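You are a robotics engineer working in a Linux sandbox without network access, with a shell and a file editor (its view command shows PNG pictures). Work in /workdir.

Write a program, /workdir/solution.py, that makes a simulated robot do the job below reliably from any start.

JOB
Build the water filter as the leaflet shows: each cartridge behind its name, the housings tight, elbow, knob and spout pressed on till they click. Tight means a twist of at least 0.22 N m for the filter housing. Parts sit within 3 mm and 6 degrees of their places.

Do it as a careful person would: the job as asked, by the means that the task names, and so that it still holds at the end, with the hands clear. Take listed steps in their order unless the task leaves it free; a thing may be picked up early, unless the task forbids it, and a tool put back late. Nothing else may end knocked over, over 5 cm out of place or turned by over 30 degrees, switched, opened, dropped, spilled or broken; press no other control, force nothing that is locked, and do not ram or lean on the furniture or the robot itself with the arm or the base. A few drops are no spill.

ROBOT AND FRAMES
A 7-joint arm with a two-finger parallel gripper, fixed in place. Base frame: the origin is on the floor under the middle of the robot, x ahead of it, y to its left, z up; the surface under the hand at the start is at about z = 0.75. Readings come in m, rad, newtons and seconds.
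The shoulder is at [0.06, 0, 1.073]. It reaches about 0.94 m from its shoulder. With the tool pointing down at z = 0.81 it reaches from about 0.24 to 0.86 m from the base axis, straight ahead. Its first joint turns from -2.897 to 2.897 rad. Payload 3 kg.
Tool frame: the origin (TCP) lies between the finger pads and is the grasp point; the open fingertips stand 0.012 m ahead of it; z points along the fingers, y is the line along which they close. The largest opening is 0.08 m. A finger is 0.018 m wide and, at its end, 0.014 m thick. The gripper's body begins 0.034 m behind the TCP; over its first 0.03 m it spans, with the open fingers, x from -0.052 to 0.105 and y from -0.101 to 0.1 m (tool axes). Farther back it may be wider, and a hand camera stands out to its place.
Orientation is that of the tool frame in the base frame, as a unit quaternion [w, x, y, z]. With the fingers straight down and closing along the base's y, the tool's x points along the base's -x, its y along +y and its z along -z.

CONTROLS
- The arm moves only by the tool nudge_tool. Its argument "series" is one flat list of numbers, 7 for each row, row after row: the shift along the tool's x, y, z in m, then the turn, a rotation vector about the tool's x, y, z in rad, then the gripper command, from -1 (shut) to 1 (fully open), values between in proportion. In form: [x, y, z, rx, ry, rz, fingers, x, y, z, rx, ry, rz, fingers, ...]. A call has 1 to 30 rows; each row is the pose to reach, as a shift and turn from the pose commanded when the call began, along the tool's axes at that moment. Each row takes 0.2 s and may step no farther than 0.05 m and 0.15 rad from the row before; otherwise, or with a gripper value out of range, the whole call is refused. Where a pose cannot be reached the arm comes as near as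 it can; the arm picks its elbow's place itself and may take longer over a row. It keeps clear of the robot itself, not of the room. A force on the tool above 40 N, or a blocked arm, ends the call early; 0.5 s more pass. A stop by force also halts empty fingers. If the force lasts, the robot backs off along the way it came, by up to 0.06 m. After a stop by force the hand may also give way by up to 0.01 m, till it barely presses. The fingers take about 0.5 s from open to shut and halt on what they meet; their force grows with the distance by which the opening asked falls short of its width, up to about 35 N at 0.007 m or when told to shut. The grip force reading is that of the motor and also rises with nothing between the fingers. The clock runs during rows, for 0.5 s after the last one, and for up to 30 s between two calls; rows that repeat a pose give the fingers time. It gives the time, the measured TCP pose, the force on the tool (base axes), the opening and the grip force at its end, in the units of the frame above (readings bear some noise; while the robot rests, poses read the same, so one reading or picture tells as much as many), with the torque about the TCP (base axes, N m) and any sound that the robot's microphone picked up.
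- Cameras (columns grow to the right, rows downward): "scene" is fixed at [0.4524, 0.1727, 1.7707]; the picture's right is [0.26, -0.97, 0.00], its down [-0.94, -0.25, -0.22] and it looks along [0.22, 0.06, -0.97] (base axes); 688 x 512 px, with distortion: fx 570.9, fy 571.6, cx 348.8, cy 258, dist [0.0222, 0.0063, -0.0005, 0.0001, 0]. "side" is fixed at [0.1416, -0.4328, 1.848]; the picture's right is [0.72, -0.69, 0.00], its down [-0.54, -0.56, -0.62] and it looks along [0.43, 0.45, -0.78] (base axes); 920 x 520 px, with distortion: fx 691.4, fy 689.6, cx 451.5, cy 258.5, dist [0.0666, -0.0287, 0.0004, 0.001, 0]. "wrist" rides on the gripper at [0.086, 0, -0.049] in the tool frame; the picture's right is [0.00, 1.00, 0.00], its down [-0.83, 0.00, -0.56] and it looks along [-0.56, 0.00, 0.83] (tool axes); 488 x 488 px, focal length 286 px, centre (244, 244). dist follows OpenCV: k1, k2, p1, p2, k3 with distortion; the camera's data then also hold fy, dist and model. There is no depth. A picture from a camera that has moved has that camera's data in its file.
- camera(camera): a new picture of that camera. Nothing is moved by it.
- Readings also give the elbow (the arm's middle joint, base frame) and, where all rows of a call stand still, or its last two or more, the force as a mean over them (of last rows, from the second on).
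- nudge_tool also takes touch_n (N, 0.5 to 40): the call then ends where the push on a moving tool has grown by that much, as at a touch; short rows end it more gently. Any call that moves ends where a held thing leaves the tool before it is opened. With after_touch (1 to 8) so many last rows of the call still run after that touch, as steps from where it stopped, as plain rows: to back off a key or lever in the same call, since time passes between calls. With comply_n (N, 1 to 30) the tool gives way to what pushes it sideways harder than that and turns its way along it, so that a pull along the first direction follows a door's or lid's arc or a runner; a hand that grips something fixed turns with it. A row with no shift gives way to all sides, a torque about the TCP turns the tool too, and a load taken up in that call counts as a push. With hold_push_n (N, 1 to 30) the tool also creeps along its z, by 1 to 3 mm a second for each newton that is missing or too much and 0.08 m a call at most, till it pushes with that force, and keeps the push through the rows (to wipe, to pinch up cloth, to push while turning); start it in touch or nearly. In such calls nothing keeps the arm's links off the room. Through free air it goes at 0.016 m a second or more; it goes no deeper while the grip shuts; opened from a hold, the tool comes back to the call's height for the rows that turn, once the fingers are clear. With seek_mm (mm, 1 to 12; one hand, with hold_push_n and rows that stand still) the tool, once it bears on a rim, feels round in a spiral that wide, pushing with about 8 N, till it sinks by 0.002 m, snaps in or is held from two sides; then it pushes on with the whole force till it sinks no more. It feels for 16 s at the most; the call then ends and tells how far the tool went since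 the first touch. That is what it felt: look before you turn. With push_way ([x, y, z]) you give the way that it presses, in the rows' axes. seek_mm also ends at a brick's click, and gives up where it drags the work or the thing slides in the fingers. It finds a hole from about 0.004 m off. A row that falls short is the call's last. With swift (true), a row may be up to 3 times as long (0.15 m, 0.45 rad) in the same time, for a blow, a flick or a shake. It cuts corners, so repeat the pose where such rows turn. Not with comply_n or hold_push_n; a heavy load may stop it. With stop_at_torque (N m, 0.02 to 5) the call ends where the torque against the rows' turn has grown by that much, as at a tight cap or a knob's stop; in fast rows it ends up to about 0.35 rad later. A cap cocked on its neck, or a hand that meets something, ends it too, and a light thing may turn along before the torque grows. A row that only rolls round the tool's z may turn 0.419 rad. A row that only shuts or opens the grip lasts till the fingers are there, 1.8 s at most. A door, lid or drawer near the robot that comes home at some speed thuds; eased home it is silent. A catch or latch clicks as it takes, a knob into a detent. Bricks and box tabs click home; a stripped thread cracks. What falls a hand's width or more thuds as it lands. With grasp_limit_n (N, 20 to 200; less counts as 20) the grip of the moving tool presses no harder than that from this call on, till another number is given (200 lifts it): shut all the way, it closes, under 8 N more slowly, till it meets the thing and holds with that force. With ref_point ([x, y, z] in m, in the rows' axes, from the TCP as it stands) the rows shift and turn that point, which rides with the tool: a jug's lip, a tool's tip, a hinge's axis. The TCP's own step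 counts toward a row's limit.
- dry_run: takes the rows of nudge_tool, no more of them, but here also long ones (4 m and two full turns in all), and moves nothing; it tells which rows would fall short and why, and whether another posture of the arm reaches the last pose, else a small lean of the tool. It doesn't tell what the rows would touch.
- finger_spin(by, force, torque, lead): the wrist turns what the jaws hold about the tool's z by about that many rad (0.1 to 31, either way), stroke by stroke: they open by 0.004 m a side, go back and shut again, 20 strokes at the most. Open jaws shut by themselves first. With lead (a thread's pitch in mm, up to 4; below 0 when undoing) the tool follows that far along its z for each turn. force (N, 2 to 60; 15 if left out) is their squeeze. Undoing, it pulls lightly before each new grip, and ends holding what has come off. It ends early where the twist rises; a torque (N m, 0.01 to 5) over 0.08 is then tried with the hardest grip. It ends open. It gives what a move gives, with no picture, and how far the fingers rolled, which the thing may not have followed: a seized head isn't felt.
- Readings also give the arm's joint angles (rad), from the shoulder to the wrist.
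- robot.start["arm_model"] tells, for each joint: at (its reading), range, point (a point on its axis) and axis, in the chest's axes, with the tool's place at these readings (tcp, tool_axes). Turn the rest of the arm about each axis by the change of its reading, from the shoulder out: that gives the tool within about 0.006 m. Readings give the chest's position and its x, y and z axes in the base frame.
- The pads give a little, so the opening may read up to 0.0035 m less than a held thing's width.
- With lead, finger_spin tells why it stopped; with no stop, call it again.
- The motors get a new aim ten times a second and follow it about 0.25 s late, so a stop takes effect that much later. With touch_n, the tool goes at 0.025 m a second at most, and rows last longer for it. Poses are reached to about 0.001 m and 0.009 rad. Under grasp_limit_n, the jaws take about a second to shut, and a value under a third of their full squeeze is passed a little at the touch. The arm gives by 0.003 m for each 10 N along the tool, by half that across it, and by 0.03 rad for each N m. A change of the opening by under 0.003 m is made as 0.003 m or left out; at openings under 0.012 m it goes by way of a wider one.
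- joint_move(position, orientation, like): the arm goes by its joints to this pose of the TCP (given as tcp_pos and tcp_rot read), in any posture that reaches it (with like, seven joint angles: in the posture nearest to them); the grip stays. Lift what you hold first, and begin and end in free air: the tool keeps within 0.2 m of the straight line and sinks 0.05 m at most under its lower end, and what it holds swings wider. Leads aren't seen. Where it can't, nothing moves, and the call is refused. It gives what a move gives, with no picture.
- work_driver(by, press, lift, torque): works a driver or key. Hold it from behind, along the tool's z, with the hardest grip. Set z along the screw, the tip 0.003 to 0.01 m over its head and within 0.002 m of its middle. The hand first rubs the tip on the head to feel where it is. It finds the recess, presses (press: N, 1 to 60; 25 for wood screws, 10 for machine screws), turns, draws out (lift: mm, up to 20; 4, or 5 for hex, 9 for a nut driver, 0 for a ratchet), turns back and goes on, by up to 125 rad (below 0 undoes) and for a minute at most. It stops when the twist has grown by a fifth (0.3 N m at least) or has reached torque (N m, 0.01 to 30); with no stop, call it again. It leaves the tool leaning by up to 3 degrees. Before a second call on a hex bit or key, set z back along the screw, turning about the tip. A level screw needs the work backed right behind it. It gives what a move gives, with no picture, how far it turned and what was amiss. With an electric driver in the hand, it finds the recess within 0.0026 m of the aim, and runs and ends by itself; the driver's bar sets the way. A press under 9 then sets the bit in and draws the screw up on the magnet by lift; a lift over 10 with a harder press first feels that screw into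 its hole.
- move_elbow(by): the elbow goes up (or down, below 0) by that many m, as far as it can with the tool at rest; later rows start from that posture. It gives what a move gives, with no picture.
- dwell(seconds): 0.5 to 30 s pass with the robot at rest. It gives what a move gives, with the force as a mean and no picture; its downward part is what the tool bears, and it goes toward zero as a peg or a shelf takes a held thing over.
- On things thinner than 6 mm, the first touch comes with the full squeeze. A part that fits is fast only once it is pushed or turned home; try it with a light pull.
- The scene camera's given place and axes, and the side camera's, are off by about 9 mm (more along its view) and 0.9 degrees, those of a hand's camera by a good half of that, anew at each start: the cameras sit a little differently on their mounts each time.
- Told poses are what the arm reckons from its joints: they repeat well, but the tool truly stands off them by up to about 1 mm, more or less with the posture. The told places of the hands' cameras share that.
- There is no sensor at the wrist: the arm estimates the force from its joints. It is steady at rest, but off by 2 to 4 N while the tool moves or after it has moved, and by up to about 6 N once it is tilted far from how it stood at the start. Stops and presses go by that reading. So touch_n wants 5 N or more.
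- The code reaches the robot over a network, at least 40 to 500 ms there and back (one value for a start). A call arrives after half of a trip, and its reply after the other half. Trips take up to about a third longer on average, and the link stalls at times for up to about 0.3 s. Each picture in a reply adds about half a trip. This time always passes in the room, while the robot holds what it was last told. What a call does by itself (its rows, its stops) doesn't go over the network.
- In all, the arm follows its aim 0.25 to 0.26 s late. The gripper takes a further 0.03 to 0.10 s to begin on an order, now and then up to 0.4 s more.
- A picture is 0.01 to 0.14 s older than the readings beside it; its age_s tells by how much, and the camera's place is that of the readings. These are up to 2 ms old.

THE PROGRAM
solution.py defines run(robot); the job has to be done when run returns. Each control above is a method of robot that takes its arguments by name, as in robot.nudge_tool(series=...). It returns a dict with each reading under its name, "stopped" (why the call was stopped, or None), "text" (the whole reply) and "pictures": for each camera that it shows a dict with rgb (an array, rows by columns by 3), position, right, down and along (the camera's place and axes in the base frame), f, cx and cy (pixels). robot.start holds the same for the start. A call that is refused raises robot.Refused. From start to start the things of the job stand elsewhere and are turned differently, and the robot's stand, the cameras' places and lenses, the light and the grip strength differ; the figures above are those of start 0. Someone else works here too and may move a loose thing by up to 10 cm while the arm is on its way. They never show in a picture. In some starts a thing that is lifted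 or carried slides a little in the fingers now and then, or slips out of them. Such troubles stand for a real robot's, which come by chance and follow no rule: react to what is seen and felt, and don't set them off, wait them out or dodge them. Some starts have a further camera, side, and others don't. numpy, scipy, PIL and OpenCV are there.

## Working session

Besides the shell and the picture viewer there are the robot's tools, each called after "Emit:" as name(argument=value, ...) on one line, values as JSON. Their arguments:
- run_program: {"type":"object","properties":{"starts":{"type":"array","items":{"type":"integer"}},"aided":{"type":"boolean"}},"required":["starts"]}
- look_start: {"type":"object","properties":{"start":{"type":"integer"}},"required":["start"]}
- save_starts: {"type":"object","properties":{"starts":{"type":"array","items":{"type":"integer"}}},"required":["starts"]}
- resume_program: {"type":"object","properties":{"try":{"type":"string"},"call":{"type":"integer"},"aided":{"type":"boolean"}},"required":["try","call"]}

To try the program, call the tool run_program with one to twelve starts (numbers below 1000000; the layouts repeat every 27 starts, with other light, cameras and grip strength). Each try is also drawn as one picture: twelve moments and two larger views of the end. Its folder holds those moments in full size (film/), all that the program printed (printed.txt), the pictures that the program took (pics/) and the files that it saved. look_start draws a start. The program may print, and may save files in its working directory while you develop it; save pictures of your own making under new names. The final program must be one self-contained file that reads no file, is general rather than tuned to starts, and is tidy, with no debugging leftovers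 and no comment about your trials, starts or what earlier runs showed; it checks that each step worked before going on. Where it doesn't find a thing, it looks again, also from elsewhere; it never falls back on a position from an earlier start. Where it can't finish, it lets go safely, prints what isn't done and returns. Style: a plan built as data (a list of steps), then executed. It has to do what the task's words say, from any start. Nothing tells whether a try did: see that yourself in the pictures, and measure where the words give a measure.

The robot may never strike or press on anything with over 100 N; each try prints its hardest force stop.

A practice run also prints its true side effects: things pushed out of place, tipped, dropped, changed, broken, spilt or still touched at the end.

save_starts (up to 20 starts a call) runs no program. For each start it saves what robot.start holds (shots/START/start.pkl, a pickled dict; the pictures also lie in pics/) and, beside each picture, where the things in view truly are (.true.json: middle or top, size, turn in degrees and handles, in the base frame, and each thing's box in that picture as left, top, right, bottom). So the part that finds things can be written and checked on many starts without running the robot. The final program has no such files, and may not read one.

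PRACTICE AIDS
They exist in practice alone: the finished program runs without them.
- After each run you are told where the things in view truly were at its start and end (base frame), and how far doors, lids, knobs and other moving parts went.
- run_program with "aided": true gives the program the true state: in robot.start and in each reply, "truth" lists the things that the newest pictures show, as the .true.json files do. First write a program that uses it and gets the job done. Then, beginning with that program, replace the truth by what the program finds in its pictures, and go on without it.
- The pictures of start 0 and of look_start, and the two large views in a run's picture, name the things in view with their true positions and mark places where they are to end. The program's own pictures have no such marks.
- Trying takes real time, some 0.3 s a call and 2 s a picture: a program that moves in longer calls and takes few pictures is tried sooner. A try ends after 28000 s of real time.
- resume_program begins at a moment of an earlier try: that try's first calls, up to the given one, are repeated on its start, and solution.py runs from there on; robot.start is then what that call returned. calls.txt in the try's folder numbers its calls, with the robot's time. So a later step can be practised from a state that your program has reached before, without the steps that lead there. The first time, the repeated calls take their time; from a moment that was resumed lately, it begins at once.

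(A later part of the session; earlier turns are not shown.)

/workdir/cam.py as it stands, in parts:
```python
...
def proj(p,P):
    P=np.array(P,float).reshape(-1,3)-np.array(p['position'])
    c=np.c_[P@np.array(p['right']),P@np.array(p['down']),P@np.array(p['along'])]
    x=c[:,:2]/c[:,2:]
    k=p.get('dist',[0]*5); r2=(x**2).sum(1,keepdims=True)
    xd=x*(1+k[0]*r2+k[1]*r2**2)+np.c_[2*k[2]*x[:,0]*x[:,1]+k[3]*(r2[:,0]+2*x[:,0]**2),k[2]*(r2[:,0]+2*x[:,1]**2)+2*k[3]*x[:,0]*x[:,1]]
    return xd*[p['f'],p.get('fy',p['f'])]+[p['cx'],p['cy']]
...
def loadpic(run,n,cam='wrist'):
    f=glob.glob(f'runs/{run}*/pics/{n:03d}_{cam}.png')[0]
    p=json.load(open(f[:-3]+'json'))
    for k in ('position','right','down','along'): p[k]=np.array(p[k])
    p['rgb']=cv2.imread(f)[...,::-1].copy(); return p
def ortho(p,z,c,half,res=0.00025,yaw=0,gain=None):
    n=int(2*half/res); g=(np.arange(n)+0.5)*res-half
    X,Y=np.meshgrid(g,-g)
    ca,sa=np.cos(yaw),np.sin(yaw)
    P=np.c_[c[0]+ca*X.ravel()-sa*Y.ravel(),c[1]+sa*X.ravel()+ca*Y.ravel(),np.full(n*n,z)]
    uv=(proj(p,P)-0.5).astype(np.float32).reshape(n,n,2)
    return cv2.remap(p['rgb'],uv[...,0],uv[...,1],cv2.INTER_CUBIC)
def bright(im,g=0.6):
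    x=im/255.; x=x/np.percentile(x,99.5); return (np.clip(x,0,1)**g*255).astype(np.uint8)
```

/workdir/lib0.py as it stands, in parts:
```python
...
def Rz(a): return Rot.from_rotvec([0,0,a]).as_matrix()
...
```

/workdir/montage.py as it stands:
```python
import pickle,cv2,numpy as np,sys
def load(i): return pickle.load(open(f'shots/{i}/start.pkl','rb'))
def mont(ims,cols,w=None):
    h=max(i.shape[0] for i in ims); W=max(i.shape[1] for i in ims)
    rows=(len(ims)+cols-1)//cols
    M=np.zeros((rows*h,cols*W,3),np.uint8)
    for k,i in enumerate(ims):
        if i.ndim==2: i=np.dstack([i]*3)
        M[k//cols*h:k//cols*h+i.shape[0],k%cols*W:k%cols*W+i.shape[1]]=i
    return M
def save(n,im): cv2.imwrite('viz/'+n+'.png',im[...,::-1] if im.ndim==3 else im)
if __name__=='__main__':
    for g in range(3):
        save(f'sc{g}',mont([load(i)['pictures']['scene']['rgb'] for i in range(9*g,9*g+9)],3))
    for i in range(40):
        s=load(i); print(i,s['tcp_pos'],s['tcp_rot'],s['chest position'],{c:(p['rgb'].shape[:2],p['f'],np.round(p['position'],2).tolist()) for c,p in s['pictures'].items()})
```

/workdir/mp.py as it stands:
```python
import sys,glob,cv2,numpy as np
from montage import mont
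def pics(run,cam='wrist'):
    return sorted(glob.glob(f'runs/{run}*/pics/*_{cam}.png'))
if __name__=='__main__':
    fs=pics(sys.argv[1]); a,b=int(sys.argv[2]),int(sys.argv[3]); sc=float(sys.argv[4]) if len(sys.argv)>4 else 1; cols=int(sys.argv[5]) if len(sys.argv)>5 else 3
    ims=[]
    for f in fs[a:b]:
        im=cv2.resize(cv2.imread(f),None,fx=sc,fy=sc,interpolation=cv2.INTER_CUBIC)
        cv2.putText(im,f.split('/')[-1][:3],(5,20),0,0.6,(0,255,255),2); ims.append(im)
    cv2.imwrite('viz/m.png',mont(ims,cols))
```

View /workdir/viz/m.png

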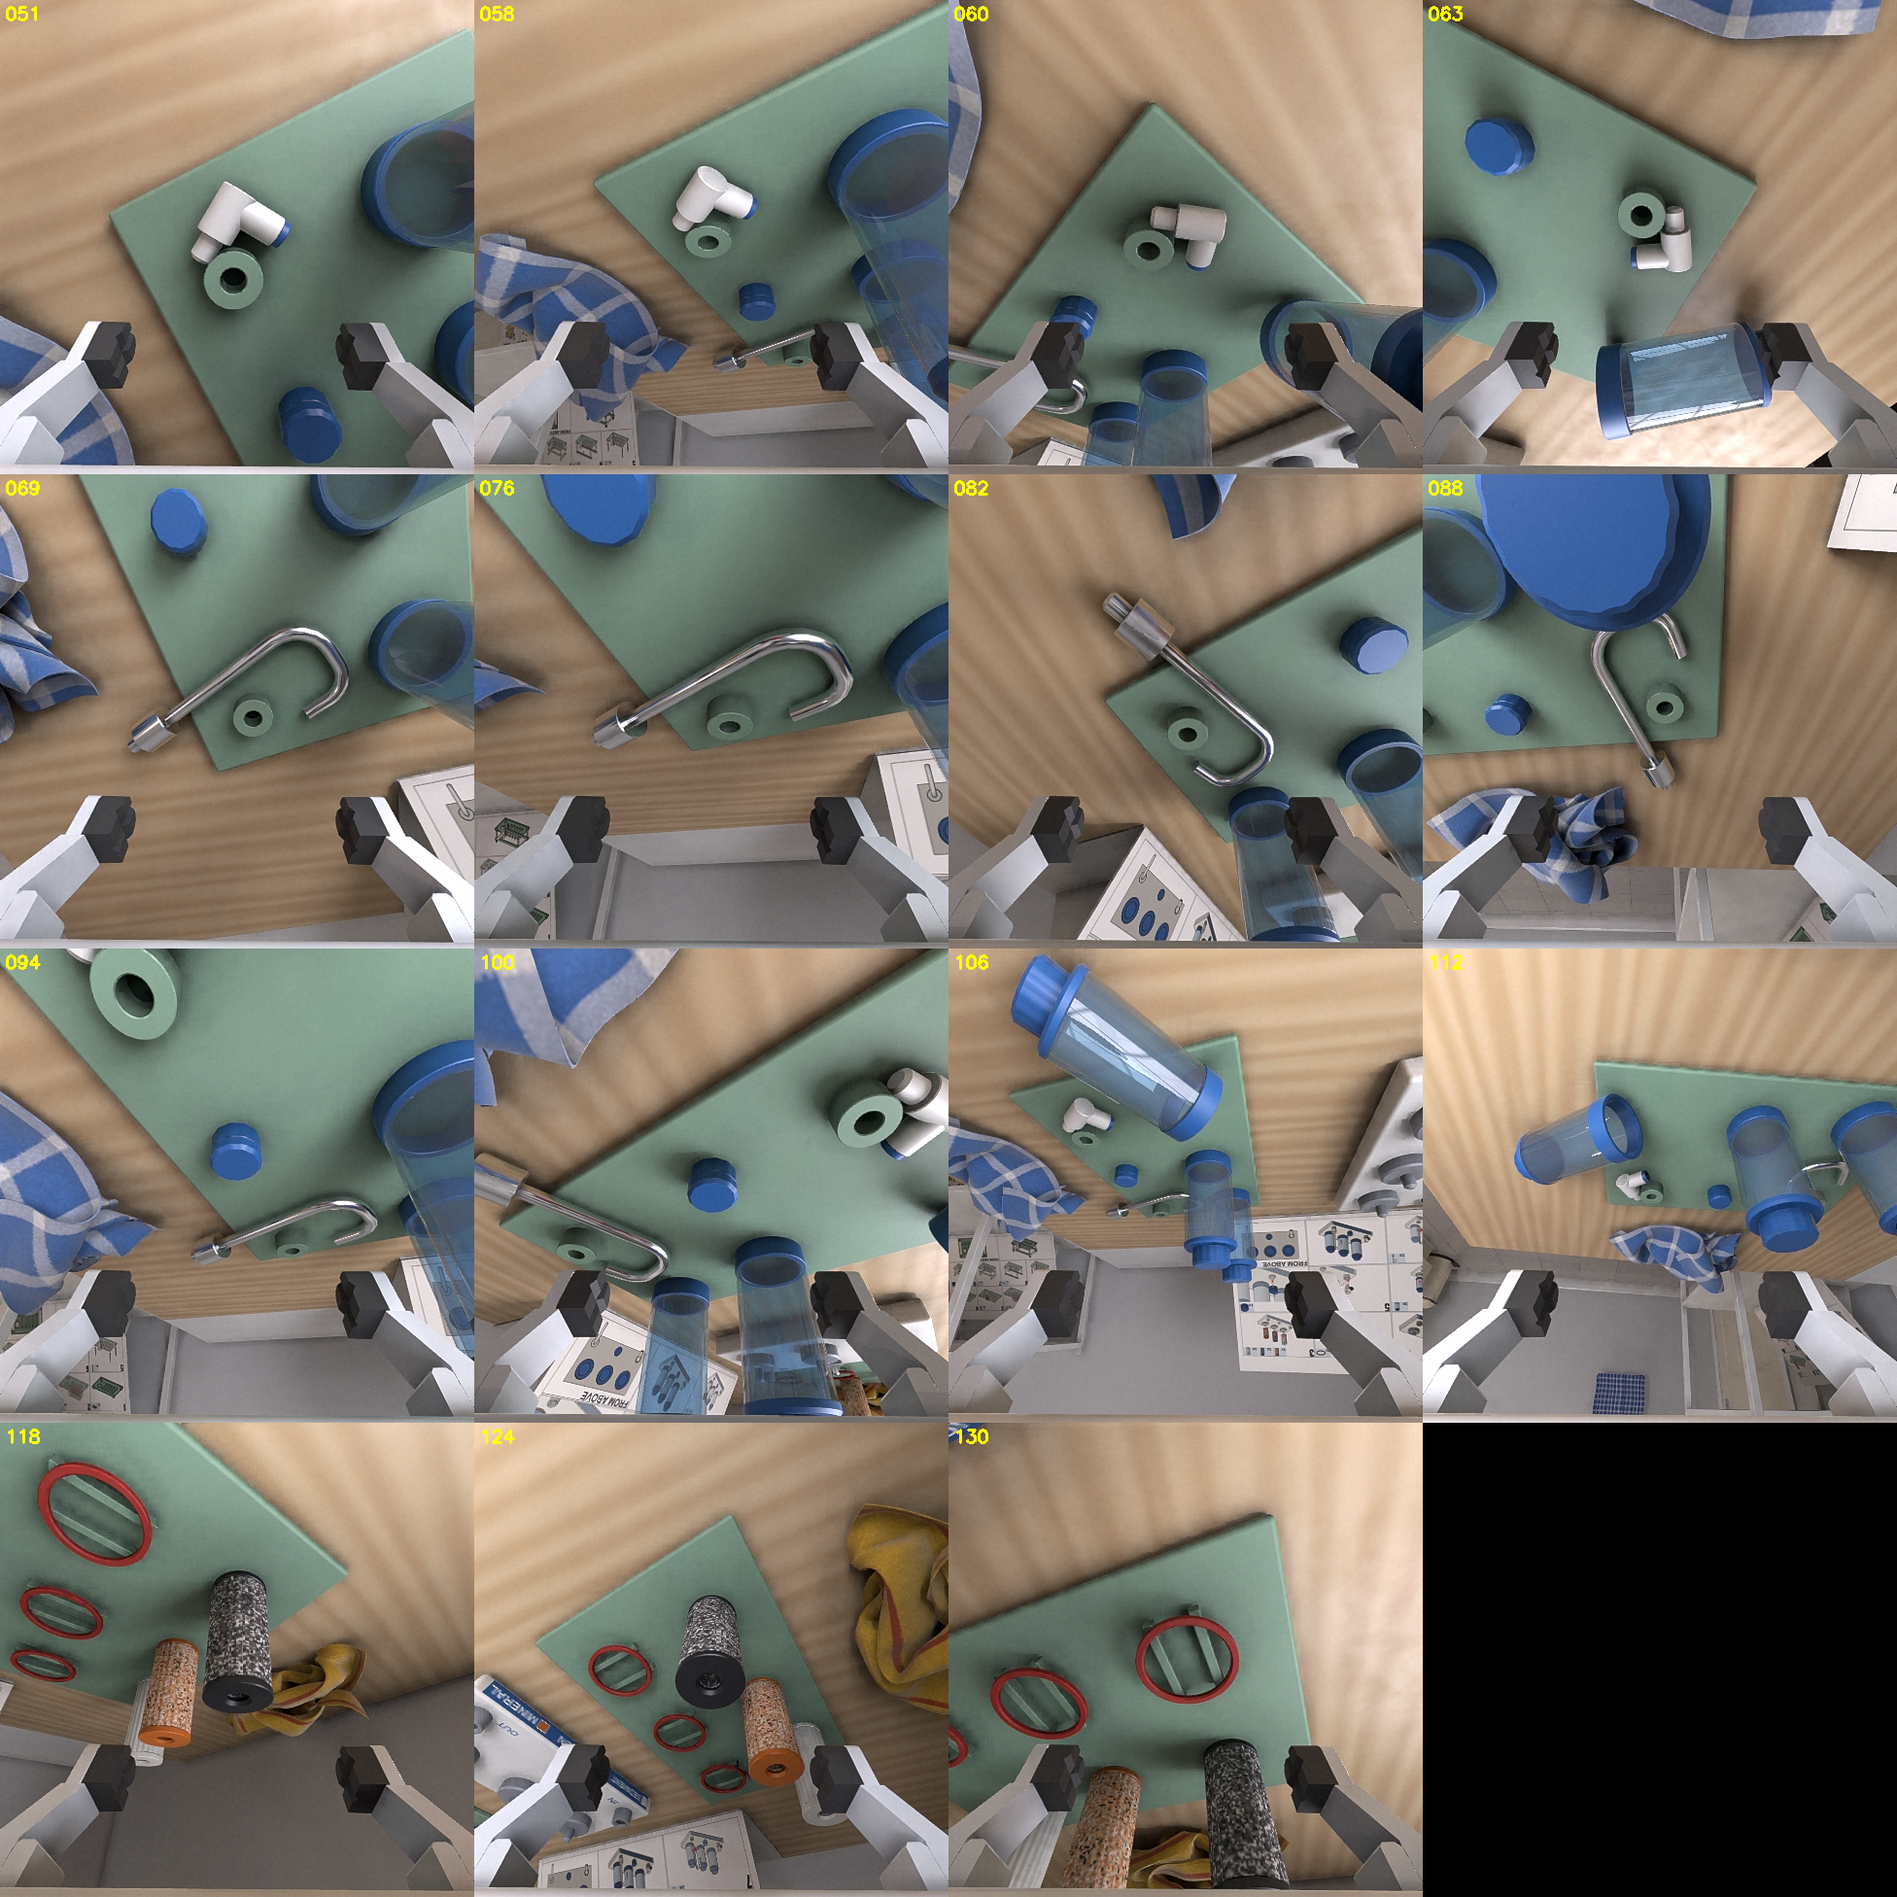

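```bash
cd /workdir; cat > geo.py <<'E'
"""measuring tool: parametric circles / cylinders fitted to edges"""
import numpy as np, cv2
from cam import *; from lib0 import *; from montage import mont, save
def corr(p,x):
    R=np.c_[p['right'],p['down'],p['along']]; R=Rot.from_matrix(R).as_matrix(); o=dict(p); o['position']=p['position']+R@x[:3]; R=R@Rot.from_rotvec(x[3:6]).as_matrix()
    o['right'],o['down'],o['along']=R.T; return o
def perp(a):
    u=np.cross(a,[0.31,0.52,0.8] if abs(a@[0.31,0.52,0.8])<0.9 else [1,0,0]); u/=np.linalg.norm(u); return u,np.cross(a,u)
def contour(solids,eye,n=36):
    P=[];T=[];I=[]
    t=np.arange(n)*2*np.pi/n
    for k,s in enumerate(solids):
        if s[0]=='l':
            a,b=np.array(s[1]),np.array(s[2]); f=np.linspace(.05,.95,20)[:,None]; P.append(a+f*(b-a)); T.append(np.tile(b-a,(20,1))); I+= [k]*20; continue
        kind,a,b,r0,r1,rims=s; a=np.array(a,float);b=np.array(b,float); ax=(b-a)/np.linalg.norm(b-a); u,v=perp(ax)
        for c,r,fl in ((a,r0,'a'),(b,r1,'b')):
            if fl in rims:
                P.append(c+r*(np.cos(t)[:,None]*u+np.sin(t)[:,None]*v)); T.append(-np.sin(t)[:,None]*u+np.cos(t)[:,None]*v); I+=[k]*n
        if 's' in rims:
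            e=eye-a; e=e-(e@ax)*ax; d=np.linalg.norm(e); e/=d; w=np.cross(ax,e); c=min(r0/d,1); m=8
            f=np.linspace(.1,.9,m)[:,None]
            for sg in (-1,1):
                nrm=c*e+sg*np.sqrt(1-c*c)*w
                P.append(a+f*(b-a)+(r0+f*(r1-r0))*nrm); T.append(np.tile(ax,(m,1))); I+=[k]*m
    T=np.vstack(T); return np.vstack(P),T/np.linalg.norm(T,axis=1,keepdims=True),np.array(I)
def hidden(P,eye,solids):
    h=np.zeros(len(P),bool); D=eye-P; D/=np.linalg.norm(D,axis=1,keepdims=True)
    for s in solids:
        if s[0]!='c': continue
        _,a,b,r0,r1,_=s; a=np.array(a,float); L=np.linalg.norm(np.array(b)-a); ax=(np.array(b)-a)/L; r=min(r0,r1)-0.0003
        O=P-a; oz=O@ax; dz=D@ax; Op=O-oz[:,None]*ax; Dp=D-dz[:,None]*ax
        A=(Dp**2).sum(1)+1e-12; B=(Op*Dp).sum(1); C=(Op**2).sum(1)-r*r; disc=B*B-A*C; q=np.sqrt(np.maximum(disc,0))
        dz=np.where(abs(dz)<1e-9,1e-9,dz); z0=(0.0001-oz)/dz; z1=(L-0.0001-oz)/dz
        lo=np.maximum(np.maximum((-B-q)/A,np.minimum(z0,z1)),0); hi=np.minimum((-B+q)/A,np.maximum(z0,z1))
        h|=(disc>0)&(hi>lo)
    return h
def feat(p):
    if 'L' not in p:
        L=np.log(cv2.GaussianBlur(p['rgb'].astype(np.float32),(0,0),0.7)+25); m=L.mean(2,keepdims=True); p['L']=m+2*(L-m)
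    return p['L']
def fingers(uv): return (uv[:,1]>325)&(abs(uv[:,0]-244)>85)
def fit(pics,model,x0,sig,scheds=(6,4,3,2,1.5,1,1,.7,.7),cam=None,mask=fingers,verbose=True):
    """x: dict of params; cam: 6-vector, free if 'cam' in sig"""
    names=[k for k in sig if k!='cam']; x=np.r_[cam if cam is not None else np.zeros(6),[x0[k] for k in names]].astype(float); xs=x.copy()
    S=np.r_[[0.006]*3+[0.012]*3 if 'cam' in sig else [1e-7]*6,[sig[k] for k in names]]
    def pts(x,i):
        d=dict(x0); d.update(zip(names,x[6:])); q=corr(pics[i],x[:6]); sol,R,t=model(d)
        eye=R.T@(q['position']-t); P,T,I=contour(sol,eye)
        return proj(q,P@R.T+t),q,P,T,I,sol,eye,R,t
    for s in scheds:
        JJ=[];RR=[];ds=np.arange(-3*s-1,3*s+1.01,0.25)
        for i,p in enumerate(pics):
            uv,q,P,T,I,sol,eye,R,t=pts(x,i)
            tg=proj(q,(P+1e-4*T)@R.T+t)-uv; tg/=np.linalg.norm(tg,axis=1,keepdims=True); n=np.c_[-tg[:,1],tg[:,0]]
            ok=~hidden(P,eye,sol)&(uv.min(1)>5)&(uv.max(1)<483)&~mask(uv)
            J=np.array([((pts(x+np.eye(len(x))[k]*1e-5,i)[0]-uv)*n).sum(1)/1e-5 if S[k]>1e-6 else np.zeros(len(uv)) for k in range(len(x))]).T
            g=uv[:,None]+ds[None,:,None]*n[:,None]-0.5
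            smp=lambda o:sum(cv2.remap(feat(p),(g+o*n[:,None]+k*tg[:,None]).astype(np.float32),None,cv2.INTER_LINEAR) for k in (-1,0,1))/3
            e=np.linalg.norm(smp(.6)-smp(-.6),axis=2)
            pk=np.zeros_like(e); pk[:,1:-1]=(e[:,1:-1]>=e[:,:-2])&(e[:,1:-1]>e[:,2:])
            JJ.append(J[ok]);RR.append((pk*e**2/(e**2+0.08**2))[ok])
        J=np.vstack(JJ);Rs=np.vstack(RR);dx=np.zeros(len(x))
        for it in range(15):
            w=Rs*np.exp(-0.5*((ds[None]-(J@dx)[:,None])/s)**2); W=w.sum(1); m=(w*ds).sum(1)/(W+1e-9); W=W/(W+0.15)
            H=(J.T*W)@J/s**2+np.diag(1/S**2); dx=np.linalg.solve(H,(J.T*W)@m/s**2-(x-xs)/S**2)
        x+=dx
    sd=np.sqrt(np.diag(np.linalg.inv(H)))
    if verbose:
        print('cam',np.round(x[:6]*1000,1),np.round(sd[:6]*1000,2),'inl',W.mean().round(2),'rms',np.sqrt((W*(m-J@dx)**2).sum()/W.sum()).round(2))
        print({k:f'{v*1000:.1f}±{e*1000:.2f}' for k,v,e in zip(names,x[6:],sd[6:])})
    ims=[]
    for i,p in enumerate(pics):
        uv,q,P,T,I,sol,eye,R,t=pts(x,i); ok=~hidden(P,eye,sol)&(uv.min(1)>0)&(uv.max(1)<488)
        lo=np.maximum(uv[ok].min(0)-10,0).astype(int); hi=np.minimum(uv[ok].max(0)+10,488).astype(int); sc=620/(hi-lo).max()
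        im=cv2.resize(bright(p['rgb'][lo[1]:hi[1],lo[0]:hi[0]],0.8),None,fx=sc,fy=sc,interpolation=cv2.INTER_CUBIC)
        for u in (uv[ok]-lo)*sc-0.5: cv2.circle(im,(int(u[0]*8),int(u[1]*8)),10,(255,255,0),-1,cv2.LINE_AA,3)
        ims.append(im)
    d=dict(x0); d.update(zip(names,x[6:]))
    return d,x[:6],ims
def Z(x,y,z0,z1,r0,r1=None,rims='abs',kind='c'): return (kind,(x,y,z0),(x,y,z1),r0,r0 if r1 is None else r1,rims)
def base(d):
    h=d['h']; S=[]
    for x in (-d['bx'],0,d['bx']):
        S+=[Z(x,d['by'],h,d['bz1'],d['br']),Z(x,d['by'],d['bz1'],d['bz'],d['br'],d['br2'],'b'),Z(x,d['by'],d['bz'],d['pz1'],d['pr'],None,'s'),Z(x,d['by'],d['pz1'],d['pz'],d['pr'],d['pr2'],'b')]
    for x in (-d['sx'],d['sx']):
        S+=[Z(x,d['sy'],h,d['sz'],d['sr']),Z(x,d['sy'],d['sz1'],d['sz'],d['hr'],d['hr2'],'ab','h')]
    S+=[Z(0,d['vy'],h,d['vz'],d['vr']),Z(0,d['vy'],d['vz'],d['tz'],d['tr'],None,'b')]
    c=[(-d['lx'],-d['ly']),(d['lx'],-d['ly']),(d['lx'],d['ly']),(-d['lx'],d['ly'])]
    S+=[('l',(*c[i],d['lz']),(*c[(i+1)%4],d['lz'])) for i in range(4)]
    return S,Rz(d['yaw']),np.array([d['x'],d['y'],d['z']])
B0=dict(z=0.75,h=.028,bx=.089,by=.028,bz1=.040,bz=.042,br=.0235,br2=.0215,pr=.006,pr2=.003,pz1=.055,pz=.058,sx=.109,sy=-.048,sz=.044,sz1=.042,sr=.012,hr=.0065,hr2=.0085,vy=-.048,vz=.034,vr=.012,tz=.046,tr=.0025,lx=.1345,ly=.0695,lz=.0275)
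E
python3 - <<'E'
from geo import *
import mp
ns=[int(f.split('/')[-1][:3]) for f in mp.pics('007')][1:8]; print(ns)
pics=[loadpic('007',n) for n in ns]
d=dict(B0,x=.609,y=-.297,yaw=np.radians(141))
d,cam,ims=fit(pics,base,d,dict(cam=1,x=.001,y=.001,yaw=.01),scheds=(12,8,6,4,3,2,2))
d,cam,ims=fit(pics,base,d,dict(cam=1,x=.001,y=.001,yaw=.01,**{k:.002 for k in B0 if k not in('z','pz')}),scheds=(2,1.5,1,1,.7,.7),cam=cam)
save('m',mont(ims[:6],3)); import pickle; pickle.dump((d,cam),open('g7.pkl','wb'))
E
```

```text
[6, 12, 19, 26, 32, 39, 45]
cam [  0.5  -0.7 -11.7   2.4  -3.5  -2.9] [0.12 0.11 0.06 0.53 0.58 0.58] inl 0.85 rms 0.8
{'x': '608.4±0.03', 'y': '-298.0±0.03', 'yaw': '2457.5±0.64'}
cam [  1.1   0.2 -10.    5.9  -5.8  -4.4] [0.05 0.05 0.05 0.2  0.24 0.22] inl 0.77 rms 0.38
{'x': '608.2±0.03', 'y': '-298.5±0.03', 'yaw': '2457.6±0.24', 'h': '28.1±0.05', 'bx': '88.2±0.02', 'by': '26.7±0.04', 'bz1': '39.7±0.05', 'bz': '42.0±0.05', 'br': '23.8±0.02', 'br2': '21.9±0.02', 'pr': '5.9±0.03', 'pr2': '3.0±0.02', 'pz1': '55.0±2.00', 'sx': '108.3±0.03', 'sy': '-47.4±0.05', 'sz': '43.8±0.04', 'sz1': '42.0±2.00', 'sr': '11.7±0.02', 'hr': '6.5±2.00', 'hr2': '8.2±0.03', 'vy': '-47.5±0.05', 'vz': '33.3±0.07', 'vr': '11.9±0.03', 'tz': '44.8±0.06', 'tr': '2.5±0.04', 'lx': '134.1±0.06', 'ly': '67.9±0.04', 'lz': '27.1±0.08'}
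```

View /workdir/viz/m.png

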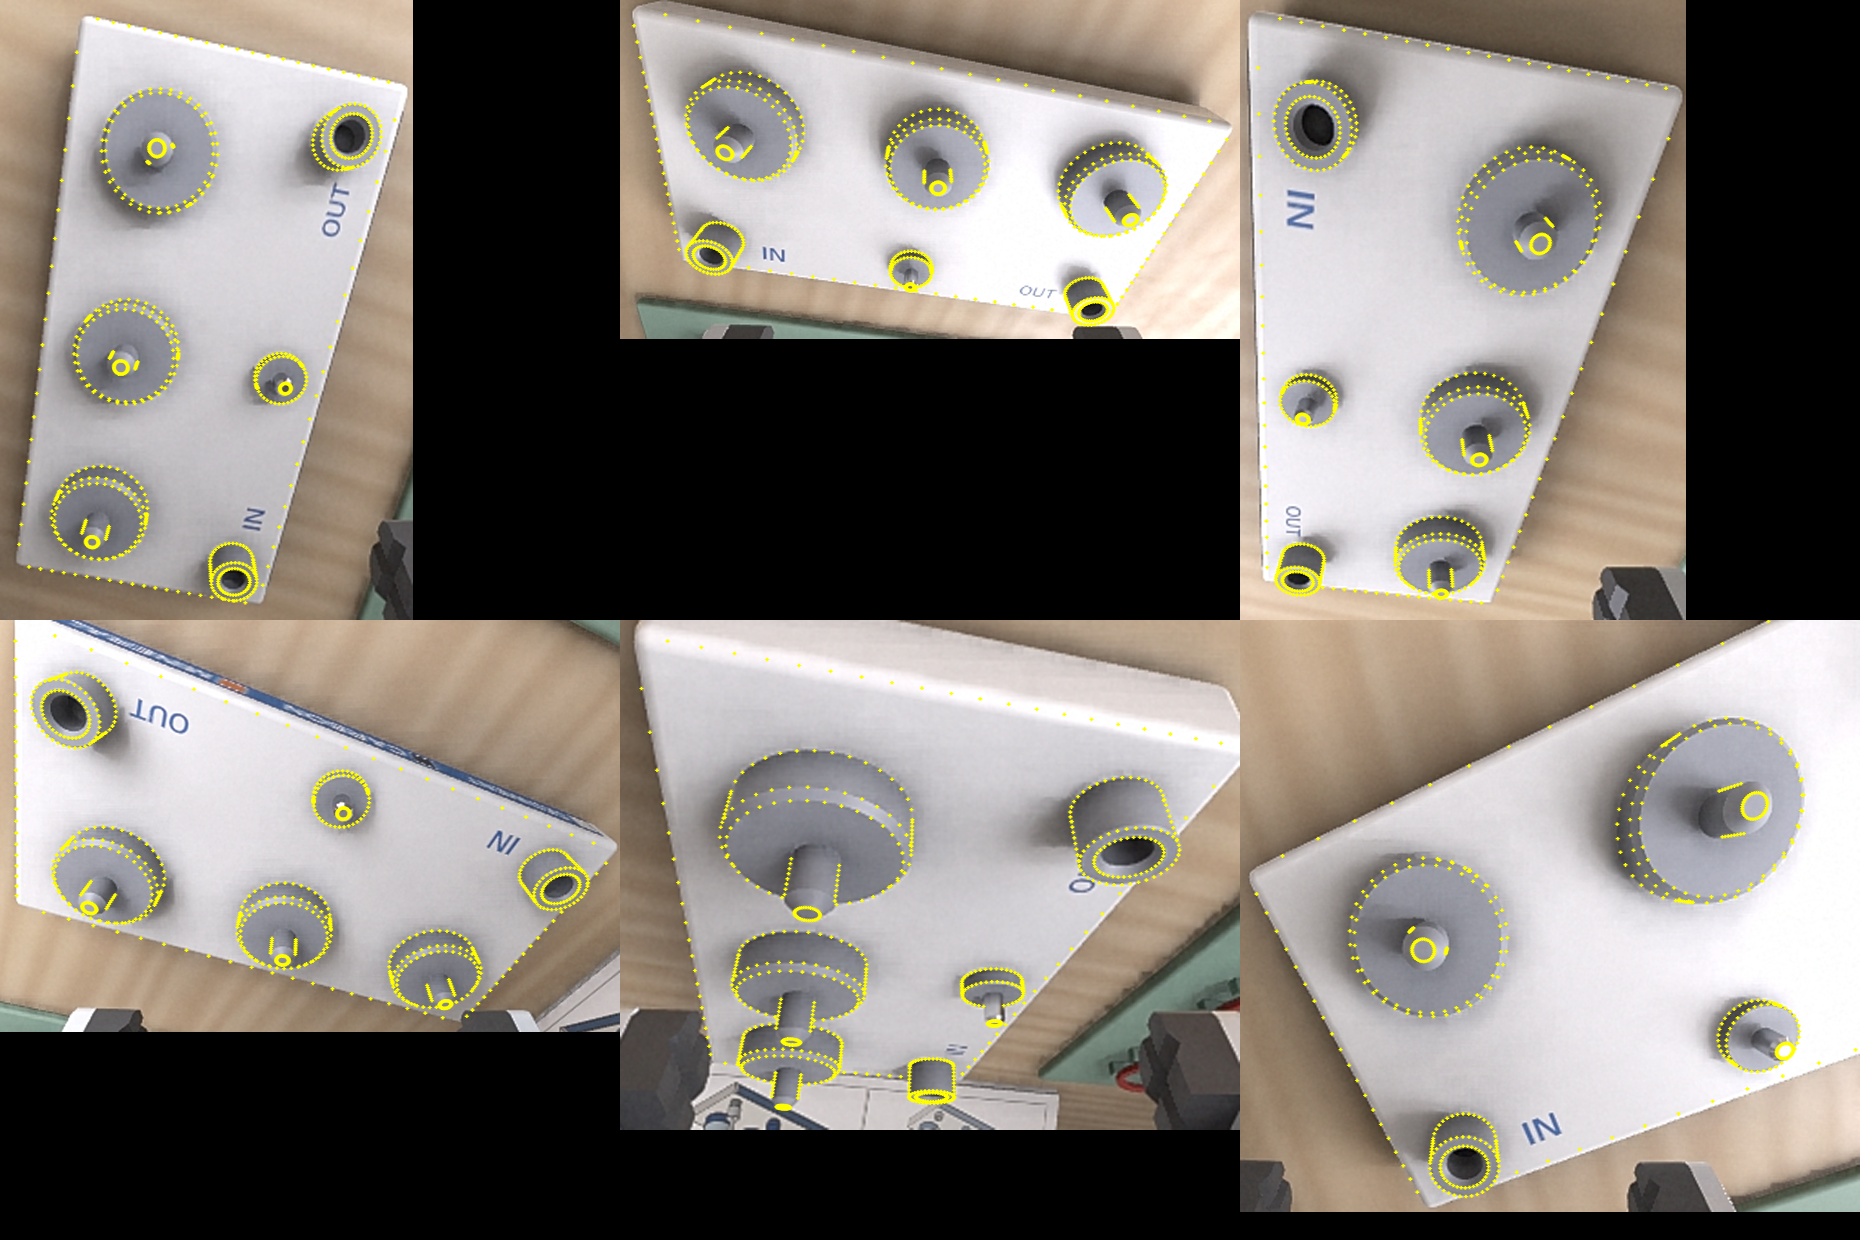

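```bash
cd /workdir; python3 - <<'E'
from geo import *
import mp,pickle
ns=[int(f.split('/')[-1][:3]) for f in mp.pics('007')][1:8]
pics=[loadpic('007',n) for n in ns]
d,cam=pickle.load(open('g7.pkl','rb'))
for fs in (1,0.99,1.01):
  P=[dict(p,f=p['f']*fs) for p in pics]
  d2,cam2,ims=fit(P,base,d,dict(cam=1,x=.003,y=.003,yaw=.01,**{k:.002 for k in B0 if k not in('pz','hr','sz1','pz1')}),scheds=(1.5,1.5,1,1,1,.7,.7,.7),cam=cam)
E
```

```text
cam [ 1.1  0.2 -9.7  6.3 -6.1 -4.4] [0.05 0.08 0.11 0.22 0.24 0.25] inl 0.78 rms 0.37
{'x': '609.2±0.03', 'y': '-297.3±0.03', 'yaw': '2457.5±0.27', 'z': '749.8±0.09', 'h': '28.1±0.06', 'bx': '88.1±0.03', 'by': '28.3±0.04', 'bz1': '39.7±0.06', 'bz': '42.0±0.05', 'br': '23.8±0.02', 'br2': '21.9±0.02', 'pr': '5.9±0.03', 'pr2': '3.0±0.02', 'sx': '108.2±0.03', 'sy': '-45.8±0.05', 'sz': '43.9±0.05', 'sr': '11.7±0.02', 'hr2': '8.2±0.03', 'vy': '-45.9±0.05', 'vz': '33.3±0.07', 'vr': '11.9±0.03', 'tz': '44.8±0.07', 'tr': '2.5±0.04', 'lx': '135.4±0.05', 'ly': '70.3±0.05', 'lz': '24.9±0.07'}
cam [ 0.6  0.9 -9.2  8.1 -3.9 -5.8] [0.06 0.08 0.11 0.23 0.26 0.25] inl 0.77 rms 0.39
{'x': '608.2±0.03', 'y': '-298.4±0.03', 'yaw': '2459.8±0.28', 'z': '750.6±0.09', 'h': '28.0±0.06', 'bx': '88.4±0.03', 'by': '26.8±0.04', 'bz1': '39.7±0.06', 'bz': '42.0±0.05', 'br': '23.8±0.02', 'br2': '21.9±0.02', 'pr': '6.0±0.03', 'pr2': '3.0±0.02', 'sx': '108.5±0.04', 'sy': '-47.5±0.05', 'sz': '44.0±0.05', 'sr': '11.7±0.02', 'hr2': '8.2±0.03', 'vy': '-47.6±0.05', 'vz': '33.3±0.07', 'vr': '12.0±0.03', 'tz': '44.7±0.07', 'tr': '2.5±0.04', 'lx': '134.6±0.07', 'ly': '68.1±0.05', 'lz': '27.1±0.09'}
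cam [  1.5  -0.5 -10.5   4.5  -7.5  -3.1] [0.05 0.08 0.11 0.22 0.25 0.25] inl 0.78 rms 0.4
{'x': '609.1±0.03', 'y': '-297.3±0.03', 'yaw': '2455.6±0.27', 'z': '749.2±0.09', 'h': '28.1±0.06', 'bx': '87.9±0.03', 'by': '28.2±0.04', 'bz1': '39.7±0.06', 'bz': '42.0±0.05', 'br': '23.7±0.02', 'br2': '21.8±0.02', 'pr': '5.9±0.03', 'pr2': '3.0±0.02', 'sx': '108.0±0.03', 'sy': '-45.8±0.05', 'sz': '43.8±0.05', 'sr': '11.8±0.02', 'hr2': '8.2±0.03', 'vy': '-45.7±0.05', 'vz': '33.4±0.07', 'vr': '11.9±0.03', 'tz': '44.8±0.07', 'tr': '2.5±0.04', 'lx': '135.1±0.05', 'ly': '70.1±0.05', 'lz': '24.7±0.07'}
```

```bash
cd /workdir; cat > meas2.py <<'E'
from geo import *
import mp,pickle
cam=np.array([1.1,.2,-9.7,6.3,-6.1,-4.4])/1000
L=lambda n:loadpic('007',n)
def pose(d): return Rot.from_euler('ZYX',[d['yaw'],d['pit'],d['rol']]).as_matrix(),np.array([d['x'],d['y'],d['z']])
def elbow(d):
    S=[Z(0,0,0,d['c'],d['r0'],d['r1'],'a'),Z(0,0,d['c'],d['z1'],d['r1'],None,'s'),Z(0,0,d['z1'],d['z2'],d['r2']),
       ('c',(0,-d['r2'],d['az']),(0,-d['a1'],d['az']),d['ar'],d['ar'],'bs'),('c',(0,-d['a1'],d['az']),(0,-d['a2'],d['az']),d['cr'],d['cr'],'bs')]
    return S,*pose(d)
E0=dict(c=.0015,r0=.0045,r1=.006,z1=.014,z2=.04,r2=.0095,az=.03,a1=.027,a2=.0305,ar=.0075,cr=.006)
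def lying(top,arm):
    z=np.array(top,float); z/=np.linalg.norm(z); y=-np.array(arm,float); y-=z*(y@z); y/=np.linalg.norm(y)
    e=Rot.from_matrix(np.c_[np.cross(y,z),y,z]).as_euler('ZYX'); return dict(yaw=e[0],pit=e[1],rol=e[2])
def spout(d):
    p=[(0,0,d['z2']),(0,0,d['k1']),(0,-d['y2'],d['k2']),(0,-d['y3'],d['k3']),(0,-d['y4'],d['k4']),(0,-d['y5'],d['k5']),(0,-d['y6'],d['k6']),(0,-d['y7'],d['k7'])]
    S=[Z(0,0,0,d['z1'],d['r1'],None,'as'),Z(0,0,d['z1'],d['z2'],d['r2'])]+[('c',a,b,d['tr'],d['tr'],'s' if b is not p[-1] else 'sb') for a,b in zip(p,p[1:])]
    return S,*pose(d)
if __name__=='__main__':
    p=corr(L(51),cam); tip,top,arm=onz(p,[(205,268),(245,197),(294,243)],0.7675)
    d=dict(E0,x=tip[0],y=tip[1],z=tip[2],**lying(top-tip,arm-top))
    T=Rot.from_euler('ZYX',[d['yaw'],d['pit'],d['rol']]); print(d)
    pics=[L(n) for n in (51,58,63)]
    def elbow2(e):
        S,R,t=elbow(e); return S,Rot.from_rotvec([e['u'],e['v'],e['w']]).as_matrix()@R,t
    d.update(u=0,v=0,w=0); ps=dict(x=.005,y=.005,z=.002,u=.1,v=.1,w=.1)
    d,_,ims=fit(pics,elbow2,d,ps,cam=cam,scheds=(4,3,2,2))
    d,_,ims=fit(pics,elbow2,d,dict(ps,**{k:.002 for k in E0 if k not in('c','z2')}),cam=cam,scheds=(2,2,1.5,1,1,.7,.7))
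    o=[ortho(corr(L(n),cam),0.763,(0.446,-0.628),0.11,res=0.00025) for n in (69,82)]
    save('m',mont(ims,3)); save('a',mont(o,2))
E
python3 meas2.py
```

```text
{'c': 0.0015, 'r0': 0.0045, 'r1': 0.006, 'z1': 0.014, 'z2': 0.04, 'r2': 0.0095, 'az': 0.03, 'a1': 0.027, 'a2': 0.0305, 'ar': 0.0075, 'cr': 0.006, 'x': np.float64(0.2678258051448952), 'y': np.float64(-0.4898875436888137), 'z': np.float64(0.7675), 'yaw': np.float64(1.4944342866147566), 'pit': np.float64(1.5707963267948966), 'rol': np.float64(0.0)}
cam [ 1.1  0.2 -9.7  6.3 -6.1 -4.4] [0. 0. 0. 0. 0. 0.] inl 0.86 rms 0.8
{'x': '268.9±0.13', 'y': '-489.4±0.10', 'z': '766.6±0.35', 'u': '36.5±12.46', 'v': '51.9±13.46', 'w': '19.7±4.44'}
cam [ 1.1  0.2 -9.7  6.3 -6.1 -4.4] [0. 0. 0. 0. 0. 0.] inl 0.8 rms 0.44
{'x': '268.1±0.06', 'y': '-489.9±0.05', 'z': '766.6±0.15', 'u': '29.0±5.59', 'v': '66.5±5.53', 'w': '-20.5±2.56', 'r0': '4.3±0.11', 'r1': '6.1±0.07', 'z1': '14.5±0.08', 'r2': '9.6±0.05', 'az': '32.0±0.09', 'a1': '25.8±0.09', 'a2': '29.8±0.09', 'ar': '8.2±0.05', 'cr': '7.0±0.06'}<sys>:0: UserWarning: Gimbal lock detected. Setting third angle to zero since it is not possible to uniquely determine all angles.
```

View /workdir/viz/m.png

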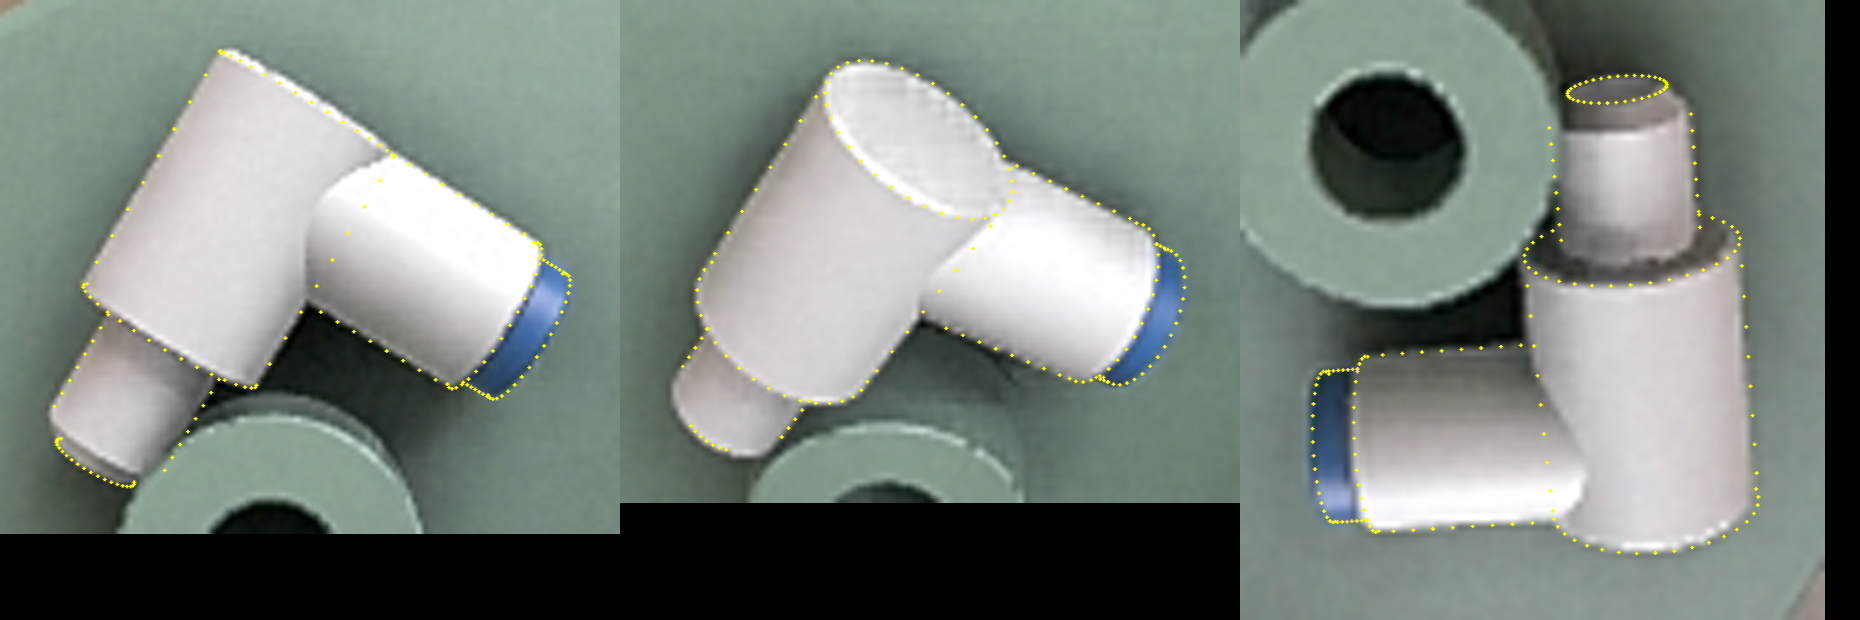

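View /workdir/viz/a.png

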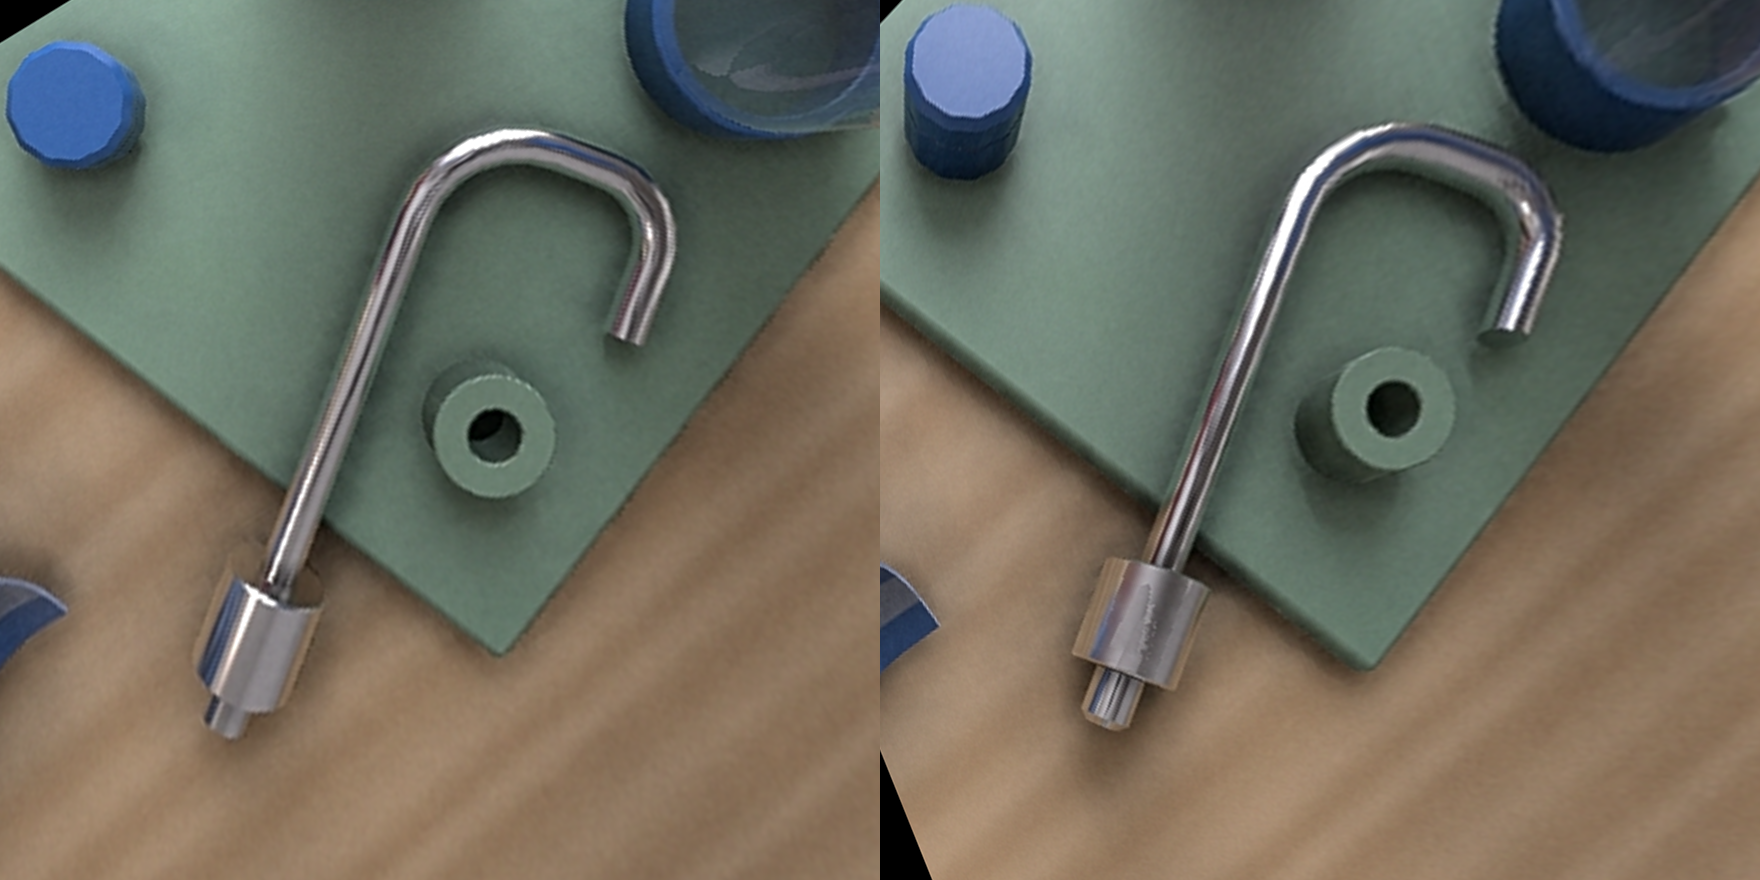

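```bash
cd /workdir; cat > meas3.py <<'E'
from meas2 import *
I3=np.eye(3)
def at(d): return I3,np.array([d['x'],d['y'],d['z']])
def housing(d): return [Z(0,0,0,d['z1'],d['r1']),Z(0,0,d['z1'],d['z2'],d['r2'],None,'s','g'),Z(0,0,d['z2'],d['z3'],d['r3']),Z(0,0,d['z3'],d['z4'],d['r4'],None,'as'),Z(0,0,d['z4'],d['z5'],d['r4'],d['r5'],'b')],*at(d)
def knob(d): return [Z(0,0,0,d['z1'],d['r1'],None,'as'),Z(0,0,d['z1'],d['z2'],d['r1'],d['r2'],'ab')],*at(d)
def cart(d): return [Z(0,0,0,d['z1'],d['r1']),Z(0,0,d['z1'],d['z2'],d['r2'],None,'s'),Z(0,0,d['z2'],d['z3'],d['r1']),Z(0,0,d['z3']-.002,d['z3'],d['r4'],None,'b','h')],*at(d)
def ring(d): return [Z(0,0,0,d['z1'],d['r1'],None,'ab','h'),Z(0,0,0,d['z1'],d['r2'],None,'ab','h')],*at(d)
def holder(d): return [Z(0,0,0,d['z1'],d['r1']),Z(0,0,0,d['z1'],d['r2'],None,'b','h')],*at(d)
out=[]
def go(ns,m,d,fix=(),L=L,cam=cam):
    pics=[L(n) for n in ns]
    d,_,ims=fit(pics,m,d,dict(x=.003,y=.003),cam=cam,scheds=(4,3,2),verbose=False)
    d,_,ims=fit(pics,m,d,{k:.002 for k in d if k not in('z',)+fix},cam=cam,scheds=(2,2,1.5,1,1,.7,.7)); out.extend(ims[:2])
go((112,106),housing,dict(x=.432,y=-.469,z=.758,z1=.014,r1=.029,z2=.104,r2=.027,z3=.11,r3=.029,z4=.126,r4=.02,z5=.128,r5=.018),('z5',))
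go((100,63,51,82),knob,dict(x=.357,y=-.545,z=.758,z1=.018,r1=.015,z2=.02,r2=.013))
go((118,124),cart,dict(x=.742,y=-.022,z=.758,z1=.004,r1=.021,z2=.086,r2=.02,z3=.09,r4=.009),('z3',))
go((130,118),ring,dict(x=.678,y=-.099,z=.766,z1=.004,r1=.029,r2=.025))
p=corr(L(51),cam); h=onz(p,[(240,287)],0.774)[0]
go((100,51,63,94),holder,dict(x=h[0],y=h[1],z=.758,z1=.016,r1=.014,r2=.0065))
p=corr(L(69),cam); h=onz(p,[(260,251)],0.774)[0]
go((76,69,82,88),holder,dict(x=h[0],y=h[1],z=.758,z1=.016,r1=.014,r2=.0065))
save('m',cv2.resize(mont(out,4),None,fx=.78,fy=.78))
E
python3 meas3.py
```

```text
cam [ 1.1  0.2 -9.7  6.3 -6.1 -4.4] [0. 0. 0. 0. 0. 0.] inl 0.77 rms 0.43
{'x': '431.7±0.05', 'y': '-468.7±0.10', 'z1': '14.6±0.18', 'r1': '29.2±0.08', 'z2': '103.8±0.16', 'r2': '28.2±0.13', 'z3': '110.4±0.11', 'r3': '28.3±0.09', 'z4': '126.0±2.00', 'r4': '19.9±0.09', 'r5': '17.7±0.13'}
cam [ 1.1  0.2 -9.7  6.3 -6.1 -4.4] [0. 0. 0. 0. 0. 0.] inl 0.81 rms 0.44
{'x': '357.0±0.04', 'y': '-545.1±0.03', 'z1': '17.5±0.08', 'r1': '14.8±0.03', 'z2': '19.8±0.07', 'r2': '12.9±0.04'}
cam [ 1.1  0.2 -9.7  6.3 -6.1 -4.4] [0. 0. 0. 0. 0. 0.] inl 0.78 rms 0.5
{'x': '742.5±0.05', 'y': '-22.8±0.04', 'z1': '3.8±0.25', 'r1': '20.6±0.04', 'z2': '84.8±0.13', 'r2': '19.4±0.09', 'r4': '3.4±0.08'}
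cam [ 1.1  0.2 -9.7  6.3 -6.1 -4.4] [0. 0. 0. 0. 0. 0.] inl 0.67 rms 0.63
{'x': '678.8±0.05', 'y': '-100.3±0.04', 'z1': '3.2±0.09', 'r1': '29.0±0.04', 'r2': '24.6±0.04'}
cam [ 1.1  0.2 -9.7  6.3 -6.1 -4.4] [0. 0. 0. 0. 0. 0.] inl 0.81 rms 0.45
{'x': '287.5±0.02', 'y': '-490.7±0.03', 'z1': '15.5±0.06', 'r1': '14.4±0.02', 'r2': '6.3±0.03'}
cam [ 1.1  0.2 -9.7  6.3 -6.1 -4.4] [0. 0. 0. 0. 0. 0.] inl 0.8 rms 0.35
{'x': '456.8±0.04', 'y': '-623.3±0.04', 'z1': '15.6±0.07', 'r1': '14.3±0.04', 'r2': '6.2±0.05'}
```

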